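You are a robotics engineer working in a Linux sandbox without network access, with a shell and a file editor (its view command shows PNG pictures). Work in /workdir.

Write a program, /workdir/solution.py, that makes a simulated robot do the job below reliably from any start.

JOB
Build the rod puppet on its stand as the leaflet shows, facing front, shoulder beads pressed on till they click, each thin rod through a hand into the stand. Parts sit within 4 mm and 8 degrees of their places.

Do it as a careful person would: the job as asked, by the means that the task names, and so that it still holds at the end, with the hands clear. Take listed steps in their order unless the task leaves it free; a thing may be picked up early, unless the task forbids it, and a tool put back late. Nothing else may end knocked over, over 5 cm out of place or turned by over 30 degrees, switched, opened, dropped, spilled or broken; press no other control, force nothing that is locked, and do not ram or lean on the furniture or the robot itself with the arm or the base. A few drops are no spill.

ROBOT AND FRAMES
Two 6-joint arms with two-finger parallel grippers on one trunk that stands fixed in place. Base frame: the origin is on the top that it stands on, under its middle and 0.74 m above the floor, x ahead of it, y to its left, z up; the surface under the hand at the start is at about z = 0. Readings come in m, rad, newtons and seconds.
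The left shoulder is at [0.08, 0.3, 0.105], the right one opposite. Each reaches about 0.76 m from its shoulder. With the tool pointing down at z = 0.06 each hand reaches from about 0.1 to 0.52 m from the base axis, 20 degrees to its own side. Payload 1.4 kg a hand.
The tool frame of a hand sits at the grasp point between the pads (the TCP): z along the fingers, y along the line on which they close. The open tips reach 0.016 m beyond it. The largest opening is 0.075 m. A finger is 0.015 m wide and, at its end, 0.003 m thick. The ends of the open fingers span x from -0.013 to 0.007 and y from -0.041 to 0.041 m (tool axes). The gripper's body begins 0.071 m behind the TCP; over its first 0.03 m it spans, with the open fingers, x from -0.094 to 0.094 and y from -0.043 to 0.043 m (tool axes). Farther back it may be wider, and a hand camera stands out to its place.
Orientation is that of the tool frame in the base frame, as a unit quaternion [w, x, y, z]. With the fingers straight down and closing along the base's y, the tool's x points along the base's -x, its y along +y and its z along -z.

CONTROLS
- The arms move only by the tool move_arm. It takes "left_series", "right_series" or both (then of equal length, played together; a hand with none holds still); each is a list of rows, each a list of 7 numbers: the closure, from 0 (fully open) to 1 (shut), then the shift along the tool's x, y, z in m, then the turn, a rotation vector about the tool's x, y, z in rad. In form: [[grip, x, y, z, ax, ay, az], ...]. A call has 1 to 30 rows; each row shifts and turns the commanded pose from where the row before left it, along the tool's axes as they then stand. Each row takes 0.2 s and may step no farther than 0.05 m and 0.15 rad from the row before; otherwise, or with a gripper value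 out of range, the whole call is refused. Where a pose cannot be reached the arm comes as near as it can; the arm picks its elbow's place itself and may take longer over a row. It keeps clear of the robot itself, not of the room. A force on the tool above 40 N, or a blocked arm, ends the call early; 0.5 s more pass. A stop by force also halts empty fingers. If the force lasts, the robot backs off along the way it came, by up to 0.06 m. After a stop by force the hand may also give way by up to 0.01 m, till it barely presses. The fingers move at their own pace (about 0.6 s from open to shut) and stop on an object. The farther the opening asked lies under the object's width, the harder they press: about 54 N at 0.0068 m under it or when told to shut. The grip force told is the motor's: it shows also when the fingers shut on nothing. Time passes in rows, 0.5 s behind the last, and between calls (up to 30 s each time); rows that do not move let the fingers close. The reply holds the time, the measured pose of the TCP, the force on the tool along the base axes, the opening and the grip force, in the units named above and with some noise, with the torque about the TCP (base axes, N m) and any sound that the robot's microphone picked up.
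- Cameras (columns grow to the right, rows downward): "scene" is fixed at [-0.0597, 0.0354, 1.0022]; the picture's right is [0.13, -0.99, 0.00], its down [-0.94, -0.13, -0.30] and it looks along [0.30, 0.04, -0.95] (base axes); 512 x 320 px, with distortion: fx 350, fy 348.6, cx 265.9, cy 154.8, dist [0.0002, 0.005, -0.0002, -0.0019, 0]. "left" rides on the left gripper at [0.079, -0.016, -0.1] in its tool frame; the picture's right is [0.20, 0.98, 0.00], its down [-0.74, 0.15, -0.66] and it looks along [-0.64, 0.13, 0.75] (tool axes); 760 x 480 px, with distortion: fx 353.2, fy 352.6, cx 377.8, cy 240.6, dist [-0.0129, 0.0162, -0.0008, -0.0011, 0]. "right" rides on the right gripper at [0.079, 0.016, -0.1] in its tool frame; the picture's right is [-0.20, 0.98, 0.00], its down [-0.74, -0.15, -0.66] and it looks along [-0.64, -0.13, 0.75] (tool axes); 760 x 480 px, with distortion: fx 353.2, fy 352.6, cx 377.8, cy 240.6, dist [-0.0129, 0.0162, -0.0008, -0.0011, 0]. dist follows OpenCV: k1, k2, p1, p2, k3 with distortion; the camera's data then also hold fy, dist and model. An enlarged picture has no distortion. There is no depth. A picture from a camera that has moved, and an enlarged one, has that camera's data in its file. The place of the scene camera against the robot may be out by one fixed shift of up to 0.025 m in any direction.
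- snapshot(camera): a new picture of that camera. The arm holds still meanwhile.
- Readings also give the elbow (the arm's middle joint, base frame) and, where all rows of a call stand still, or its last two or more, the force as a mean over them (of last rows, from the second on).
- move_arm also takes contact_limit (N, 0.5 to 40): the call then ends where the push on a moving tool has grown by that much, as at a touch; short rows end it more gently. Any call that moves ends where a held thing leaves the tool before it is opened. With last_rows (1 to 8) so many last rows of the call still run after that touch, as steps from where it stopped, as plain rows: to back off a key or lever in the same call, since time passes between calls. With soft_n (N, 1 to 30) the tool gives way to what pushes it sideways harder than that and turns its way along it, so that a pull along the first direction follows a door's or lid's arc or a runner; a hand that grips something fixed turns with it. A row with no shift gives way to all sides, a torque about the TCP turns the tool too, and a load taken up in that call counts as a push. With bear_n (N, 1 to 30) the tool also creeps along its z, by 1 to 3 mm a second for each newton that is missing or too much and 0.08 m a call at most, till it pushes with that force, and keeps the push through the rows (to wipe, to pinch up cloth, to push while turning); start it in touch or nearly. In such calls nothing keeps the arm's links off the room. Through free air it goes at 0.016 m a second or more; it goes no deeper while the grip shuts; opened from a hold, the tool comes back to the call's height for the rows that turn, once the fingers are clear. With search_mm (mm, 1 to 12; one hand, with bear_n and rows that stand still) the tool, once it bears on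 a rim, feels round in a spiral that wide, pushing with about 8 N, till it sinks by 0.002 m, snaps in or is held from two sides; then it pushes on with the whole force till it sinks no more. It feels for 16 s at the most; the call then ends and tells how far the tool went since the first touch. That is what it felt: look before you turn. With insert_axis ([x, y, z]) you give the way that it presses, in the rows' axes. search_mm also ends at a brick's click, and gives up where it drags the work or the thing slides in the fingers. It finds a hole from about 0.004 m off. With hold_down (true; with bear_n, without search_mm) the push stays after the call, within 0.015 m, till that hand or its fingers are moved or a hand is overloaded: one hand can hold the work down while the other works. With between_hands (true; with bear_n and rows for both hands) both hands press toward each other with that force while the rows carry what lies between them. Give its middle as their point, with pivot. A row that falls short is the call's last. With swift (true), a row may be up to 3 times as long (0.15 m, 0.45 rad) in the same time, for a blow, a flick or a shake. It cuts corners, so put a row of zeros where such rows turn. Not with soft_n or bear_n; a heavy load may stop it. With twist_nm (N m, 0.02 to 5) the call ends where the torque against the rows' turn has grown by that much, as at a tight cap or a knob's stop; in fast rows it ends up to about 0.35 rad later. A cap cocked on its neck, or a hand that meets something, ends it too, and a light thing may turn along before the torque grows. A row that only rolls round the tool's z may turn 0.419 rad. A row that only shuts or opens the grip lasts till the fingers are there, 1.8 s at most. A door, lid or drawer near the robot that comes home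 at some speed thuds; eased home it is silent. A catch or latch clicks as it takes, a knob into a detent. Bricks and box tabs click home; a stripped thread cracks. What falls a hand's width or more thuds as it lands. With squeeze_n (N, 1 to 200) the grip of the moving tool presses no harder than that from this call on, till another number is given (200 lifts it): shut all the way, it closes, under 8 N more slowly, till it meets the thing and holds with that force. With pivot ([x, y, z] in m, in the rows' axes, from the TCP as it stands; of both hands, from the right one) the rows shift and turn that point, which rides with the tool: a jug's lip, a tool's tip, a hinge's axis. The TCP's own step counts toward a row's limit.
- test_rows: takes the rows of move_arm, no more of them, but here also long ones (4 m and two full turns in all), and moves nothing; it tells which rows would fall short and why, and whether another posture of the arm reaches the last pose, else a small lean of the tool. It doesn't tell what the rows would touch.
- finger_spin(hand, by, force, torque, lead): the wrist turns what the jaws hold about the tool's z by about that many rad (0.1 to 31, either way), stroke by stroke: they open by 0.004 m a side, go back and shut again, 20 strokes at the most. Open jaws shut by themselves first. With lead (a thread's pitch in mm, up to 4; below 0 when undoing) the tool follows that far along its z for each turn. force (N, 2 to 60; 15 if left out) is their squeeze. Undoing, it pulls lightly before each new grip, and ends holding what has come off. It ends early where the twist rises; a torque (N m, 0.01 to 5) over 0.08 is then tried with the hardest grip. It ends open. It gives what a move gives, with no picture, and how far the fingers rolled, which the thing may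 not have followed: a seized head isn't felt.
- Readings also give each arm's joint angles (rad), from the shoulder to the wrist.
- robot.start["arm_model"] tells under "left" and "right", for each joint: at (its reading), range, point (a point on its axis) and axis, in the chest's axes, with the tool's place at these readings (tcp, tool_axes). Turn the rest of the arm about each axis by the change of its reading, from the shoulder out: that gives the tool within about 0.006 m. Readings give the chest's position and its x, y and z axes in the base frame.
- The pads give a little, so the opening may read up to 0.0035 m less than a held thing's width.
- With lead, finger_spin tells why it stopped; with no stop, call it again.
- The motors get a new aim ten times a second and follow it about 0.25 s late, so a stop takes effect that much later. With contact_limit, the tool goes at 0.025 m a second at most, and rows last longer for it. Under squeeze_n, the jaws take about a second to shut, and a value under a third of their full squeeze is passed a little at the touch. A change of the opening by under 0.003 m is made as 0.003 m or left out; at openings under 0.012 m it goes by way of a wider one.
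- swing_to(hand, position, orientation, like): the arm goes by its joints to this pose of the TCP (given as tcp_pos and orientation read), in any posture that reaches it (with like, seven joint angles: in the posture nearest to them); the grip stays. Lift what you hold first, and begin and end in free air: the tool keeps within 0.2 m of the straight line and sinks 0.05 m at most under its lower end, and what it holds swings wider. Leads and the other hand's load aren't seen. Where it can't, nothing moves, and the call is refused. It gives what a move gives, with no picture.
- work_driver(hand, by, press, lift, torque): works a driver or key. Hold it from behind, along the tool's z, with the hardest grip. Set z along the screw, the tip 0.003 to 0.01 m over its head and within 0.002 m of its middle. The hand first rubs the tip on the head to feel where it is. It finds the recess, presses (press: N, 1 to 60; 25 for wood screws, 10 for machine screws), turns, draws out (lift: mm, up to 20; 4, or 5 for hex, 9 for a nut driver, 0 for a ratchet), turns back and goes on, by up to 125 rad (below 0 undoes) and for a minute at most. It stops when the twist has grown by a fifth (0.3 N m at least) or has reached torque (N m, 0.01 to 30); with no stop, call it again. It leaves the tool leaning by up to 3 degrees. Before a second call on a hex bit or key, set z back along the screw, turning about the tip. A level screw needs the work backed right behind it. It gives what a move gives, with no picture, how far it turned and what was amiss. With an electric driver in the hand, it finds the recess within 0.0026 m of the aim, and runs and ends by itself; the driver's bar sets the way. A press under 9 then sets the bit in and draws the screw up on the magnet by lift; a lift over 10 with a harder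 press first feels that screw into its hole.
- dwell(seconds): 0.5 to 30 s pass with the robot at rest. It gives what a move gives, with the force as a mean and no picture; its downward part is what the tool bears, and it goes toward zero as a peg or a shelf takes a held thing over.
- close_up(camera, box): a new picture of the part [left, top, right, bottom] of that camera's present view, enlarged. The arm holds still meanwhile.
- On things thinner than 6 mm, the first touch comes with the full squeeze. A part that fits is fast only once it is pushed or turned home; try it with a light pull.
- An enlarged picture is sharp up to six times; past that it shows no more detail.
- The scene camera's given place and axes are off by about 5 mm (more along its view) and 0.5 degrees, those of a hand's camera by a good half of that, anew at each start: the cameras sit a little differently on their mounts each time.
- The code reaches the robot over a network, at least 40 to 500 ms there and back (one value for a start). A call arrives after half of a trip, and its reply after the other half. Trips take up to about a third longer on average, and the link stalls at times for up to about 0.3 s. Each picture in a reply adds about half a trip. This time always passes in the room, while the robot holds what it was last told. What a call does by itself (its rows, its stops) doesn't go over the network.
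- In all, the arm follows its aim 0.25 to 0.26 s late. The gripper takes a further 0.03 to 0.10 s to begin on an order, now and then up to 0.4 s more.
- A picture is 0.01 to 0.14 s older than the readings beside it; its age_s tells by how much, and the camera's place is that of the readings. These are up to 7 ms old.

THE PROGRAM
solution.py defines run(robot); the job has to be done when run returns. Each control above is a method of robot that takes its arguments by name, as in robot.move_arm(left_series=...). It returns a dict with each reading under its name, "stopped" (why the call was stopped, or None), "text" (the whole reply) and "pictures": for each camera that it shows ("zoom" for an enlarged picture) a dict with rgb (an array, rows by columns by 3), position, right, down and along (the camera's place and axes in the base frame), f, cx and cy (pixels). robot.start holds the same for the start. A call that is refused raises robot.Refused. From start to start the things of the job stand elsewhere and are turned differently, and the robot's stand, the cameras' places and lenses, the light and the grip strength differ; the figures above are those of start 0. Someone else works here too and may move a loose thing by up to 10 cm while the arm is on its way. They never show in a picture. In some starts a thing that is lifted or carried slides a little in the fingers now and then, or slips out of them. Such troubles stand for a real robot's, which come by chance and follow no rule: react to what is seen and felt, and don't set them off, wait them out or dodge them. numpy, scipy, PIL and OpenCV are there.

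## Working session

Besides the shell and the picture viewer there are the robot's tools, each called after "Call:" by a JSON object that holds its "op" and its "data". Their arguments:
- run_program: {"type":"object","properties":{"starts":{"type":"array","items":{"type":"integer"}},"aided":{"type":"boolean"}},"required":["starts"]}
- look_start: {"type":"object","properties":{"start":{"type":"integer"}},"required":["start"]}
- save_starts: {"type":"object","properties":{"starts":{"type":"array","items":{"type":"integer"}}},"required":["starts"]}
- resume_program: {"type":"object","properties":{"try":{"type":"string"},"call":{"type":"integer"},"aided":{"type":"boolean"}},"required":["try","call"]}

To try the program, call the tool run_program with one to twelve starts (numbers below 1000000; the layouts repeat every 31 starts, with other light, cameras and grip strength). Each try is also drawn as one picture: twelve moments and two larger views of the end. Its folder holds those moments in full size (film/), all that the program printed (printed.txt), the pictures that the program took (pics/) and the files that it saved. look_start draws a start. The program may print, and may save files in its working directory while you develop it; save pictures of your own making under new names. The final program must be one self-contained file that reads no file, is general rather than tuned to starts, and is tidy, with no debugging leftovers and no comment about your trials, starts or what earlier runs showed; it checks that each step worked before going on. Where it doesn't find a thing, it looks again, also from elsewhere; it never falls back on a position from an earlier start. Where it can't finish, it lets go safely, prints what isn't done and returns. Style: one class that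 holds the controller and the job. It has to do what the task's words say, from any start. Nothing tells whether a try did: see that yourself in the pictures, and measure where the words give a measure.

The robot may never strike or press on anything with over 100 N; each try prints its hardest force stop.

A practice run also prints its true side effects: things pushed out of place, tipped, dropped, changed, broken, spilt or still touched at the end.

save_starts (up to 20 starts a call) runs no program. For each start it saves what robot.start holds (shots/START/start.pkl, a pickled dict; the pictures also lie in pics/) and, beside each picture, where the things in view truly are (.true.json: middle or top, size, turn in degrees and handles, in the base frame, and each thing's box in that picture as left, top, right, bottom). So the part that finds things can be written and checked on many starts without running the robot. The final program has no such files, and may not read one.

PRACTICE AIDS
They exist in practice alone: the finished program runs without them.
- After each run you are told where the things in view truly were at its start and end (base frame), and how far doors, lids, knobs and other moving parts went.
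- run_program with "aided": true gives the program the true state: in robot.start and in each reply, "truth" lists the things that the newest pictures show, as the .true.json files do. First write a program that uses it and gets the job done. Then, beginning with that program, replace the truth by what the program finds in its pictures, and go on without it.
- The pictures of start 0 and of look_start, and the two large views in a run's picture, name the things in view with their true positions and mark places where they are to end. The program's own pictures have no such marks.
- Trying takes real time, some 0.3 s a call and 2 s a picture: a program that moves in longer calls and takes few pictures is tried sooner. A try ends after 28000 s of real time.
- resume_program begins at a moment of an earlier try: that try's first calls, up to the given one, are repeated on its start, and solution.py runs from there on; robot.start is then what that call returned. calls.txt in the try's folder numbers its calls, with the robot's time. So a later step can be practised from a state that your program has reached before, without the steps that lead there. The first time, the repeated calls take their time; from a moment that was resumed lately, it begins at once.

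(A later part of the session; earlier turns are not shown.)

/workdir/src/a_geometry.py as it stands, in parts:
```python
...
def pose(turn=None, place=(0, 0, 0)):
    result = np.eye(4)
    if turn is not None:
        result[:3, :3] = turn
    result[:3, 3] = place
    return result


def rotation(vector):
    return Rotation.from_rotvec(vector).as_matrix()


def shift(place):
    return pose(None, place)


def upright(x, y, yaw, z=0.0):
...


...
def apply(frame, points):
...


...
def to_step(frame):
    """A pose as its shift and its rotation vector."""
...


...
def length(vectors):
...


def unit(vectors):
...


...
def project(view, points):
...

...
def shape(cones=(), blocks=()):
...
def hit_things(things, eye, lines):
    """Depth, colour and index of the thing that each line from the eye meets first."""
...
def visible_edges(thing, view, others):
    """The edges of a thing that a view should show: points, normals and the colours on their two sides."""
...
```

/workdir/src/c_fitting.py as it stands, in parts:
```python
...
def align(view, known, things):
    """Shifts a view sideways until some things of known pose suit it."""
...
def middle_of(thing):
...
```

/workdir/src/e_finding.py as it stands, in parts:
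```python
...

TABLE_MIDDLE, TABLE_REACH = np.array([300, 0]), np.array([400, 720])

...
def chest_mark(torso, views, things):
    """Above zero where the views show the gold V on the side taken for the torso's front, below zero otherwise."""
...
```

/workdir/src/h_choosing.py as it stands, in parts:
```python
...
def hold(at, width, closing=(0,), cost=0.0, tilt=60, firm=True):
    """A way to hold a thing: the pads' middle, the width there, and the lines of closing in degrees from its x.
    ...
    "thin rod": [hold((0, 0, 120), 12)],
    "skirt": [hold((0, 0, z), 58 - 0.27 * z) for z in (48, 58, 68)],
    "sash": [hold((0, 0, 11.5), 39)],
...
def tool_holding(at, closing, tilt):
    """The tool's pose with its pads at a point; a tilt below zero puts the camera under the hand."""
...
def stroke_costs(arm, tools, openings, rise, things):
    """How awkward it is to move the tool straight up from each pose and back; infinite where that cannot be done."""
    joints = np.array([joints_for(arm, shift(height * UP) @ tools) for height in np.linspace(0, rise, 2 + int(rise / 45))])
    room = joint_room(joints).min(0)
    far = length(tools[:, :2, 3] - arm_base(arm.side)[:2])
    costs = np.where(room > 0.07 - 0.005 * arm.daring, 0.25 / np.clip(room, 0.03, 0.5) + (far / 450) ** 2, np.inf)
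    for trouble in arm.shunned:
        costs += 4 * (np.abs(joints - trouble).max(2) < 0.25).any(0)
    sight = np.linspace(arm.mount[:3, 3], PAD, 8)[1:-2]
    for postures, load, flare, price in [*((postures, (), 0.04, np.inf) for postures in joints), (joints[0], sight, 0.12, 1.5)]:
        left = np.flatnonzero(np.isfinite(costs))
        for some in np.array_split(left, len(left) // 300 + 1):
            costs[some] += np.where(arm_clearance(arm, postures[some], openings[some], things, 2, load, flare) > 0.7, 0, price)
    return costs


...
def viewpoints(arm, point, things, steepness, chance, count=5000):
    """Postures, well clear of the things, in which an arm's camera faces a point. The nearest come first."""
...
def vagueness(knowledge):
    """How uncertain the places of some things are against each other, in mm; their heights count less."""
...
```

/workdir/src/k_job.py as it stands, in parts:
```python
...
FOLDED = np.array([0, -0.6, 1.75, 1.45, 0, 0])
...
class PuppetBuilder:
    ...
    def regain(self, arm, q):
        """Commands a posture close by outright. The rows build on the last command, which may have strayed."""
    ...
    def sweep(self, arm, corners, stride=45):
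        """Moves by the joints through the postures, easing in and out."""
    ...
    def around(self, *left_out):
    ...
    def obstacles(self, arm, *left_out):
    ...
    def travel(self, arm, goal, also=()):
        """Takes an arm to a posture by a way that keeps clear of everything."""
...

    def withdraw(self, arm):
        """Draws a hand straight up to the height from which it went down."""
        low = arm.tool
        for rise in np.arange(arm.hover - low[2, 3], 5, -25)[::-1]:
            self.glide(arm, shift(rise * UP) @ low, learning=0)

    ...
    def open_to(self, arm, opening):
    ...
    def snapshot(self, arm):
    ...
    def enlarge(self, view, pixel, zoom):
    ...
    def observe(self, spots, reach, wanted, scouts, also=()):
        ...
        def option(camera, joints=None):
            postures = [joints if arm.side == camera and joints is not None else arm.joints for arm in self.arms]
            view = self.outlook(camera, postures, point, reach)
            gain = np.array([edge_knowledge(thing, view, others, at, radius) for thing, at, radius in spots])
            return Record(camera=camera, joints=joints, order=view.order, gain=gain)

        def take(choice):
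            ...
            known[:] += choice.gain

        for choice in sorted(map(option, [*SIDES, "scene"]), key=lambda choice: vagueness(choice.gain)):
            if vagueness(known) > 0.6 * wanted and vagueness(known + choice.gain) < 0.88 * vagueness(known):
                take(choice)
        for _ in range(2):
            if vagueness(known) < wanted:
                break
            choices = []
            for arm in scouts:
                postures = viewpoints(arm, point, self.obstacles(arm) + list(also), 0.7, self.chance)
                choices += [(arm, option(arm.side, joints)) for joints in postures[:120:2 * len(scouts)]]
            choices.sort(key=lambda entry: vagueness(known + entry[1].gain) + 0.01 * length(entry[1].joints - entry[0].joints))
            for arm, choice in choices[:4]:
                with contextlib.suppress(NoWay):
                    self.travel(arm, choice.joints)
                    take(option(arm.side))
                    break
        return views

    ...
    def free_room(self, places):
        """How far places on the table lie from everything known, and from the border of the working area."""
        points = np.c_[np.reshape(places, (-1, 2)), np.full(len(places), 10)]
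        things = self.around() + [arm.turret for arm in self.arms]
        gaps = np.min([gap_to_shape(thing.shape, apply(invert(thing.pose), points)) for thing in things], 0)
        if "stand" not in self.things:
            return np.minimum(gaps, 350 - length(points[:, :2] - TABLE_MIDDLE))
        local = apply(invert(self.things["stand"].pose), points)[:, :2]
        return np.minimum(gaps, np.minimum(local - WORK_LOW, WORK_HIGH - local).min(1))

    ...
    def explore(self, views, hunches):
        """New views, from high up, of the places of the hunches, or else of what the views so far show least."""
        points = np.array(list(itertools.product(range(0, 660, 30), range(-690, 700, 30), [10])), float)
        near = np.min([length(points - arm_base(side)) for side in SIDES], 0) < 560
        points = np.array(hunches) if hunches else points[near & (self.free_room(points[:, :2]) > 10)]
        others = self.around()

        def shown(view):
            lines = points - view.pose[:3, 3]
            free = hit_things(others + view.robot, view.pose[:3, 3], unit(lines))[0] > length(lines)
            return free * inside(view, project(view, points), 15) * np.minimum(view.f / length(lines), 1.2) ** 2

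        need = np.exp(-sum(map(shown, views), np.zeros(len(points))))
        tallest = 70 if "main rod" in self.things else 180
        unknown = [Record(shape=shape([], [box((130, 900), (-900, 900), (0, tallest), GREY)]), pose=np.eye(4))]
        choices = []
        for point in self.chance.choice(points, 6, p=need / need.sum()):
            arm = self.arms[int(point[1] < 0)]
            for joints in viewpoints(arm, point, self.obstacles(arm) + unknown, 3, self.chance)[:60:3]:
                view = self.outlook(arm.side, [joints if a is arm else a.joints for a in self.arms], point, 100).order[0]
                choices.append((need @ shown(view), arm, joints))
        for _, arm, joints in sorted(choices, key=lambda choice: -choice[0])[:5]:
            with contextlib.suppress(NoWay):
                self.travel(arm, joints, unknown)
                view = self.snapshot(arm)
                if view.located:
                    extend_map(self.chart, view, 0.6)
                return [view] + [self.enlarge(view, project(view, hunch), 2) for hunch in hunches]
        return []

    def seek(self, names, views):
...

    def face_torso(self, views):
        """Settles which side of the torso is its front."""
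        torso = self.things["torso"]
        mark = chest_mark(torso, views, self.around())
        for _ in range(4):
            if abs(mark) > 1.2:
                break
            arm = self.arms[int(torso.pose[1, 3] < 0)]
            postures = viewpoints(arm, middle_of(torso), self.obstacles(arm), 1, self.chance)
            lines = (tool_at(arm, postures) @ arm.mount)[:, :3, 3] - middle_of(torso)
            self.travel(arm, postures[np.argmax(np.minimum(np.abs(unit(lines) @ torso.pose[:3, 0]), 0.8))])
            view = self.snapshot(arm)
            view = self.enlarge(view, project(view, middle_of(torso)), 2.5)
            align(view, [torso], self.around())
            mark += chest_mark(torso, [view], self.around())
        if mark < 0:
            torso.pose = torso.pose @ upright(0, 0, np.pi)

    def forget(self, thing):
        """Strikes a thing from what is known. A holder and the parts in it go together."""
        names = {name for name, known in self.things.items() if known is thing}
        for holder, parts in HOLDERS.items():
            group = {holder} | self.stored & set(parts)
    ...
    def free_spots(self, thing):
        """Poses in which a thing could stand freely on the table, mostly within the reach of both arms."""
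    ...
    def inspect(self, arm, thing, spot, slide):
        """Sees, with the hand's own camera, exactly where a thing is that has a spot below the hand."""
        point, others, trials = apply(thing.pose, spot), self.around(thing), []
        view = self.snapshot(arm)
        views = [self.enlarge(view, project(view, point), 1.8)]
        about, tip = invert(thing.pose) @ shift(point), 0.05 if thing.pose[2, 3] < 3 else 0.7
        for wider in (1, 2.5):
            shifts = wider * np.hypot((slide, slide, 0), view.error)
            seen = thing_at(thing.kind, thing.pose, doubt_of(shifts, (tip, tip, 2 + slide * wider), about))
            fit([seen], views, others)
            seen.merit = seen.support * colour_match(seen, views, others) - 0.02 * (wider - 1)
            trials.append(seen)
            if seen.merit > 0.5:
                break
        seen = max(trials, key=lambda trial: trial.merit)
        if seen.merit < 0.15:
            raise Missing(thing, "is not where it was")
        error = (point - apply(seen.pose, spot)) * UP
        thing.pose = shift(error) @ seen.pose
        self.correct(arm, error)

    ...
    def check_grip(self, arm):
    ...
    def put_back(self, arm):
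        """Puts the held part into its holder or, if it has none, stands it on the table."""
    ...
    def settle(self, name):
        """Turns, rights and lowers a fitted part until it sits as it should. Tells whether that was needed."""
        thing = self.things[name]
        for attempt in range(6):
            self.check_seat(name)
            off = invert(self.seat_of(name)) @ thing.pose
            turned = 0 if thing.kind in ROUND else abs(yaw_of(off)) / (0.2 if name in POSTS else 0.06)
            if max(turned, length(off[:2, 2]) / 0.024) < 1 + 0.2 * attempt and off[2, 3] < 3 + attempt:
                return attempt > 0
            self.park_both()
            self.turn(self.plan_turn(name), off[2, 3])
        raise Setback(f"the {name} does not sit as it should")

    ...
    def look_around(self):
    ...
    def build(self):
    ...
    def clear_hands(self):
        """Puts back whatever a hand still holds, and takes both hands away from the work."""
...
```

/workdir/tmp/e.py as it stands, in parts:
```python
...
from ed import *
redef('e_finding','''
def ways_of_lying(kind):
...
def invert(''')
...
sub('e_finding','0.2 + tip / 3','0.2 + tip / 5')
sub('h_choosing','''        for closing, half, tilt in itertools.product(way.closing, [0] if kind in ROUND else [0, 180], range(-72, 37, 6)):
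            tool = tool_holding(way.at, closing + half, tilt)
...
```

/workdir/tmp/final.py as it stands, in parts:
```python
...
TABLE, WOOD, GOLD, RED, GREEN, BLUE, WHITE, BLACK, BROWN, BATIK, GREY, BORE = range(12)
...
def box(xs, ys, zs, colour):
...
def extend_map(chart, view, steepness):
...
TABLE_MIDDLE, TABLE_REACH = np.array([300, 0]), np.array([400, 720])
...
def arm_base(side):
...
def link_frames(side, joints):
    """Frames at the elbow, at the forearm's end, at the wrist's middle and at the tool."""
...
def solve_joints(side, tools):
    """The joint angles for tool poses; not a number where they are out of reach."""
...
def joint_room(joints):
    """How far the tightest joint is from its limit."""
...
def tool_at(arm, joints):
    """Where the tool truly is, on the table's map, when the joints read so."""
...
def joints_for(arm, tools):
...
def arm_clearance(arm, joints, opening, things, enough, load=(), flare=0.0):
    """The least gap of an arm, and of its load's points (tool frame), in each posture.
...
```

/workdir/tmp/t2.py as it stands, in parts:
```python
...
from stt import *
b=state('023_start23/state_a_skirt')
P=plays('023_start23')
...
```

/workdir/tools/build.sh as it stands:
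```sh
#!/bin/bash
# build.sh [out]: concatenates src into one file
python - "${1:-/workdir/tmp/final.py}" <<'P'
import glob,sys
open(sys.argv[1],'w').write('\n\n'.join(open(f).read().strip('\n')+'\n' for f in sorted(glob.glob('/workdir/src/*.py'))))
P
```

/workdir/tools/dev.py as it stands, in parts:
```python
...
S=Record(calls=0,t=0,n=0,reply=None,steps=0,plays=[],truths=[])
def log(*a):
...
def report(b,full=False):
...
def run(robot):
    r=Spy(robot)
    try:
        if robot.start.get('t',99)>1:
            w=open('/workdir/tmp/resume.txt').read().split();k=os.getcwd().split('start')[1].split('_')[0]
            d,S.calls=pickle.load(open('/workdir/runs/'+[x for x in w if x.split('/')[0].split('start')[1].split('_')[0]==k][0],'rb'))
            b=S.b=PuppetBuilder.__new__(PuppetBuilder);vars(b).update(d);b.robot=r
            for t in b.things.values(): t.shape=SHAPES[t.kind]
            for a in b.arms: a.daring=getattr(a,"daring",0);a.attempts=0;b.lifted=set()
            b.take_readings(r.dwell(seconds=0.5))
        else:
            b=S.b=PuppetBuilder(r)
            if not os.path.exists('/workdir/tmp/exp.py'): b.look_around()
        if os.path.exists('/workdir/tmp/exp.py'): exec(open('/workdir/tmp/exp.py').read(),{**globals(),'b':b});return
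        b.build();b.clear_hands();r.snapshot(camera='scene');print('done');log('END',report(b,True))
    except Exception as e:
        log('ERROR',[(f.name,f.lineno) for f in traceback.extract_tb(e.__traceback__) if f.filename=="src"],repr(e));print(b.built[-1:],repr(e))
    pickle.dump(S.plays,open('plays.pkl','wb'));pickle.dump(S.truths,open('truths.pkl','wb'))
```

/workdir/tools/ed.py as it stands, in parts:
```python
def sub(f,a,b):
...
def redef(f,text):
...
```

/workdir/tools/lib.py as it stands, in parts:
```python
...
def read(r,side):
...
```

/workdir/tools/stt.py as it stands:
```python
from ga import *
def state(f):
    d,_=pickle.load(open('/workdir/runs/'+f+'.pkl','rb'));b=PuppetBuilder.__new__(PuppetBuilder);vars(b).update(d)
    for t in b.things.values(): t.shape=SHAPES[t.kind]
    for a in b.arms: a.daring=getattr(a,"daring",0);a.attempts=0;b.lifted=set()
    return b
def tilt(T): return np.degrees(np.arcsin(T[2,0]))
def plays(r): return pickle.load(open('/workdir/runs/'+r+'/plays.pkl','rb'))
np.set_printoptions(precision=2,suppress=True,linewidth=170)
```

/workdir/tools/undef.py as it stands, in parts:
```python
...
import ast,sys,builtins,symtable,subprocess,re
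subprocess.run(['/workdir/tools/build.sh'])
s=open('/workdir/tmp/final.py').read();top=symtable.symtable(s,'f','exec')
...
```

```bash
cd /workdir; cp -r src tmp/src_023; cat tools/ed.py; cat > tmp/e1.py <<'E'
import sys;sys.path.insert(0,'/workdir/tools')
from ed import *
sub('e_finding','TABLE_MIDDLE, TABLE_REACH = np.array([300, 0]), np.array([400, 720])','TABLE_MIDDLE, TABLE_REACH = np.array([250, 0]), np.array([480, 740])')
sub('k_job','return np.minimum(gaps, 350 - length(points[:, :2] - TABLE_MIDDLE))','return np.minimum(gaps, 400 - length(points[:, :2] - TABLE_MIDDLE))')
sub('k_job','range(0, 660, 30)','range(-210, 700, 30)')
sub('k_job','/ 0.024)','/ 0.032)')
sub('h_choosing','"skirt": [hold((0, 0, z), 58 - 0.27 * z) for z in (48, 58, 68)],','"skirt": [hold((0, 0, z), 58 - 0.27 * z, cost=(z - 48) / 30) for z in (48, 58, 68)],')
sub('h_choosing','''    for postures, load, flare, price in [*((postures, (), 0.04, np.inf) for postures in joints), (joints[0], sight, 0.12, 1.5)]:
''','''    demands = [(postures, (), 0.04, np.inf) for postures in joints] + [(joints[0], sight, 0.04, 4), (joints[0], sight, 0.12, 1.5)]
    for postures, load, flare, price in demands:
''')
sub('k_job','''        seen = max(trials, key=lambda trial: trial.merit)
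        if seen.merit < 0.15:
''','''        seen = max(trials, key=lambda trial: trial.merit)
        if seen.merit < 0.15:
            arm.shunned.append(arm.joints)
''')
sub('k_job','''        """Sees, with the hand's own camera, exactly where a thing is that has a spot below the hand."""
        point, others, trials = apply(thing.pose, spot), self.around(thing), []
        view = self.snapshot(arm)
        views = [self.enlarge(view, project(view, point), 1.8)]
''','''        """Sees with the hand's own camera, unless others hide it, exactly where a thing is that has a spot below the hand."""
        point, others, trials = apply(thing.pose, spot), self.around(thing), []
        view = self.snapshot(arm)
        views = [self.enlarge(view, project(view, point), 1.8)]
        if len(visible_edges(thing, views[0], others).points) < 20:
            return
''')
sub('k_job','''    def withdraw(self, arm):''','''    def visit(self, choices, also=()):
        """Takes an arm to the best of some postures (merit, arm, joints) that it can get to. Gives that arm, or None."""
        for _, arm, joints in sorted(choices, key=lambda choice: -choice[0])[:5]:
            with contextlib.suppress(Setback):
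                self.travel(arm, joints, also)
                return arm
        return None

    def withdraw(self, arm):''')
sub('k_job','''            return Record(camera=camera, joints=joints, order=view.order, gain=gain)''','''            return Record(order=view.order, gain=gain)''')
sub('k_job','''            choices = []
            for arm in scouts:
                postures = viewpoints(arm, point, self.obstacles(arm) + list(also), 0.7, self.chance)
                choices += [(arm, option(arm.side, joints)) for joints in postures[:120:2 * len(scouts)]]
            choices.sort(key=lambda entry: vagueness(known + entry[1].gain) + 0.01 * length(entry[1].joints - entry[0].joints))
            for arm, choice in choices[:4]:
                with contextlib.suppress(NoWay):
                    self.travel(arm, choice.joints)
                    take(option(arm.side))
                    break
''','''            choices = [(-vagueness(known + option(arm.side, joints).gain) - 0.01 * length(joints - arm.joints), arm, joints)
                       for arm in scouts
                       for joints in viewpoints(arm, point, self.obstacles(arm) + list(also), 0.7, self.chance)[:120:2 * len(scouts)]]
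            if scout := self.visit(choices):
                take(option(scout.side))
''')
sub('k_job','''        unknown = [Record(shape=shape([], [box((130, 900), (-900, 900), (0, tallest), GREY)]), pose=np.eye(4))]
''','''        unknown = [Record(shape=shape([], [box((rear, 900), (-900, 900), (0, top), GREY)]), pose=np.eye(4))
                   for rear, top in ((130, tallest), (-400, 70))]
''')
sub('k_job','''        for _, arm, joints in sorted(choices, key=lambda choice: -choice[0])[:5]:
            with contextlib.suppress(NoWay):
                self.travel(arm, joints, unknown)
                view = self.snapshot(arm)
                if view.located:
                    extend_map(self.chart, view, 0.6)
                return [view] + [self.enlarge(view, project(view, hunch), 2) for hunch in hunches]
        return []
''','''        if not (arm := self.visit(choices, unknown)):
            return []
        view = self.snapshot(arm)
        if view.located:
            extend_map(self.chart, view, 0.6)
        return [view] + [self.enlarge(view, project(view, hunch), 2) for hunch in hunches]
''')
sub('k_job','''            arm = self.arms[int(point[1] < 0)]
            for joints in viewpoints''','''            arm = self.arms[int(point[1] < self.chance.normal(0, 150))]
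            for joints in viewpoints''')
redef('k_job','''    def face_torso(self, views):
        """Settles which side of the torso is its front."""
        torso = self.things["torso"]
        mark, middle = chest_mark(torso, views, self.around()), middle_of(torso)

        def merit(arm, joints):
            line = (tool_at(arm, joints) @ arm.mount)[:3, 3] - middle
            free = hit_things(self.obstacles(arm, torso), middle, unit([line]))[0][0] > length(line)
            return free * min(abs(unit(line) @ torso.pose[:3, 0]), 0.8) - length(line) / 2000

        for _ in range(6):
            if abs(mark) > 1.2:
                break
            if scout := self.visit([(merit(arm, joints), arm, joints) for arm in self.arms
                                    for joints in viewpoints(arm, middle, self.obstacles(arm), 1, self.chance)[:60]]):
                view = self.snapshot(scout)
                view = self.enlarge(view, project(view, middle), 2.5)
                align(view, [torso], self.around())
                mark += chest_mark(torso, [view], self.around())
        if mark < 0:
            torso.pose = torso.pose @ upright(0, 0, np.pi)
''')
E
python tmp/e1.py; python tools/undef.py; tail -30 runs/023_start16/log.txt | cut -c1-150; ls runs/023_start16; grep -h "meet\|clear of" runs/0*/log.txt | cut -c10- | sed 's/[0-9]\+/N/g' | sort | uniq -c | sort -rn | head
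```

```text
def sub(f,a,b):
    f='/workdir/src/'+f+'.py';s=open(f).read();assert a in s,a;open(f,'w').write(s.replace(a,b,1))
def redef(f,text):
    "replace the def (method or function) of the same name by the text"
    import re
    f='/workdir/src/'+f+'.py';s=open(f).read();text=text.strip('\n')+'\n'
    ind,name=re.search(r'^( *)def (\w+)\(',text,re.M).groups()
    m=re.search(r'^%sdef %s\(.*\n(?:\n*%s +\S.*\n)*'%(ind,name,ind),s,re.M);assert m,name
    open(f,'w').write(s[:m.start()]+text+s[m.end():])
unused Exception
self attrs unknown set() lines 2354 longest 150
  45   79 find stand True ('0.56', '(319 -54 0)')
  45   79 find rod holder True ('0.63', '(543 -246 0)')
  45   79 find arm holder True ('0.64', '(415 -260 0)')
  45   79 find skirt True ('0.58', '(288 214 0)')
  45   79 find torso True ('0.59', '(125 220 0)')
  45   79 find head True ('0.55', '(183 120 0)')
  45   79 find crown True ('0.45', '(217 370 -0)')
  45   79 find sash True ('0.27', '(280 133 -0)')
  45   79 find collar False ('0.10', '(-86 47 -0)')
  45   79 find first bead True ('0.53', '(527 -386 -0)')
  45   79 find second bead True ('0.27', '(375 -373 -0)')
  50  118 explore 1 [('left', True), ('left', 0)]
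  50  118 find collar True ('0.61', '(-108 51 -0)')
  50  118 chest 0.00
  50  118 ERROR [('look_around', 2311), ('face_torso', 1732)] ValueError('attempt to get argmax of an empty sequence')
calls.txt
film
film.png
log.txt
pics
plays.pkl
printed.txt
solution.py
truths.pkl
     15  TEXT right hand out of reach, approached as far as the arm can: row N (row N: the arm would meet the robot's body; short by N.N m and N.N rad)
      9  TEXT left hand out of reach, approached as far as the arm can: row N (row N: the arm would meet the robot's body; short by N.N m and N.N rad)
```

```bash
cd /workdir; grep -n "def visit\|self.visit" src/k_job.py; cat > tmp/exp.py <<'E'
import os
K=int(os.getcwd().split('start')[1].split('_')[0])
def finish():
    pickle.dump(S.plays,open('plays.pkl','wb'));pickle.dump(S.truths,open('truths.pkl','wb'))
def mapping(kind):
    rng=np.random.default_rng(K);out=[];t0=time.time()
    for arm in b.arms:
        b.sweep(arm,[arm.joints-[0,0.6,0,0,0,0]]);b.regain(arm,arm.joints)
        q=FOLDED+[0.3*SIDES[arm.side],0.3,0,-0.2,0,0];b.sweep(arm,[q]);b.regain(arm,q);arm.q=q
    while time.time()-t0<1700 and len(out)<4000:
        arm=b.arms[rng.integers(2)];side=arm.side;n=400
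        if kind=='base':
            r=rng.uniform(60,330,n);a=rng.uniform(-2.6,2.6,n);P=np.c_[arm_base(side)[:2]+r[:,None]*np.c_[np.cos(a),np.sin(a)],5+200*rng.random(n)**2]
        else:
            P=np.c_[rng.uniform(-220,200,n),rng.uniform(-200,200,n),5+250*rng.random(n)**2]
        T=np.array([tool_holding(p,rng.uniform(0,360),np.clip(rng.normal(-15,30),-80,45)) for p in P])
        if rng.random()<0.25: T=T@np.array([pose(rotation([rng.normal()*.4,0,0])) for _ in P])
        J=solve_joints(side,T);J=J[joint_room(J)>0.02];op=rng.choice([22,30,55,75.])
        gap=lambda J:arm_clearance(arm,J,op,[Record(shape=MAST,pose=np.eye(4),berth=15)],60)
        def gap(J,arm=arm,op=op):
            arm.footing=shift(500*UP);g=arm_clearance(arm,J,op,[Record(shape=MAST,pose=arm.footing,berth=15)],60);arm.footing=np.eye(4);return g
        if not len(J): continue
        g=gap(J);bad=J[(g<-15)&(g>-60)]
        if not len(bad): continue
        q1=bad[0];N=q1+rng.normal(size=(300,6))*rng.uniform(10,70,(300,1))/JOINT_LEVER;N=N[joint_room(N)>0.03]
        if not len(N): continue
        N=N[(gap(N)>22)&(link_frames(side,N)[3][:,2,3]>5)]
        if not len(N): continue
        q0=N[length((N-q1)*JOINT_LEVER).argmin()]
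        path=np.r_[np.linspace(arm.q,q0,9),np.linspace(q0,q1,23)[1:]]
        if gap(path[:9]).min()<15: continue
        tools=link_frames(side,path)[3]
        rows=[[1-op/75,*(to_step(invert(x)@y)/[1000,1000,1000,1,1,1]).tolist()] for x,y in zip(tools,tools[1:])]
        try: r=b.robot.r.test_rows(**{side+'_series':rows})
        except b.robot.Refused as e: log('ref',e);continue
        out.append((side,op,path,{k:v for k,v in r.items() if k not in('pictures','truth')}))
        if len(out)<4: log(out[-1][3])
        if len(out)%100==0: pickle.dump(out,open('map.pkl','wb'));log(len(out),time.time()-t0)
    pickle.dump(out,open('map.pkl','wb'));print(len(out))
FAULTS={0:{'skirt':'tip','sash':'lift','first bead':'tip'},1:{'main rod':'back','torso':'tip','collar':'over'},2:{'main rod':'mid','sash':'over','red arm':'back'},
        3:{'red arm':'lift','blue arm':'mid','crown':'lift'},4:{'first bead':'over','head':'tip','crown':'tip'},5:{'main rod':'lift','first thin rod':'back','second thin rod':'mid'}}
def inject(F):
    def drop(arm):
        c=arm.closure;log('INJECT drop');b.open_to(arm,min(arm.width+14,75));b.open_to(arm,0)
    _m=PuppetBuilder.mount
    def mount(s,arm,name):
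        how=F.pop(name,None)
        if how: log('INJECT',name,how)
        if how=='lift': drop(arm)
        if how=='back': return s.put_back(arm)
        if how in('tip','mid'):
            th=arm.held;done=False
            for spot in s.free_spots(th):
                for yaw in np.radians(np.arange(0,360,30)):
                    fr=shift(35*UP)@spot@upright(0,0,yaw)@pose(rotation(unit(s.chance.normal(size=3)*[1,1,0])*(0.9 if how=='tip' else 0.3)))
                    q=joints_for(arm,fr@invert(arm.grip))
                    if joint_room(q)>0.1 and arm_clearance(arm,q[None],75,s.obstacles(arm),20)>15:
                        s.travel(arm,q);done=True;break
                if done: break
            drop(arm)
        if how=='over':
            _e=s.engage
            def eng(*a):
                del s.engage;drop(arm);s.check_grip(arm)
            s.engage=eng
        return _m(s,arm,name)
    PuppetBuilder.mount=mount
try:
    if K in(53,84): mapping('base')
    elif K==115: mapping('mast')
    else:
        b.look_around()
        if K in FAULTS: inject(FAULTS[K])
        b.build();b.clear_hands();b.robot.snapshot(camera='scene');print('done');log('END',report(b,True))
except Exception as e:
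    log('ERROR',[(f.name,f.lineno) for f in traceback.extract_tb(e.__traceback__)],repr(e));print(b.built[-1:],repr(e))
finish()
E
cat > tmp/t3.py <<'E'
import sys,os;sys.path.insert(0,'/workdir/tools')
os.makedirs('/workdir/tmp/x_start53',exist_ok=True);os.makedirs('/workdir/tmp/x_start115',exist_ok=True)
from dev import *
import dev
from stt import state
for k in (53,115):
    os.chdir('/workdir/tmp/x_start%d'%k)
    b=state('023_start23/state_a_skirt')
    for a in b.arms: a.footing=np.eye(4);a.offsets=np.zeros(6)
    b.sweep=lambda *a:0;b.regain=lambda *a:0
    b.robot=Record(Refused=KeyError,r=Record(test_rows=lambda **k:{'text':'x'}))
    t0=time.time();exec(open('/workdir/tmp/exp.py').read().replace('4000','100'),{**vars(dev),'b':b});print(time.time()-t0)
E
OPENBLAS_NUM_THREADS=1 python tmp/t3.py
```

```text
161:    def visit(self, choices, also=()):
353:            if scout := self.visit(choices):
430:        if not (arm := self.visit(choices, unknown)):
464:            if scout := self.visit([(merit(arm, joints), arm, joints) for arm in self.arms
100
4.466066837310791
100
7.74845290184021
```

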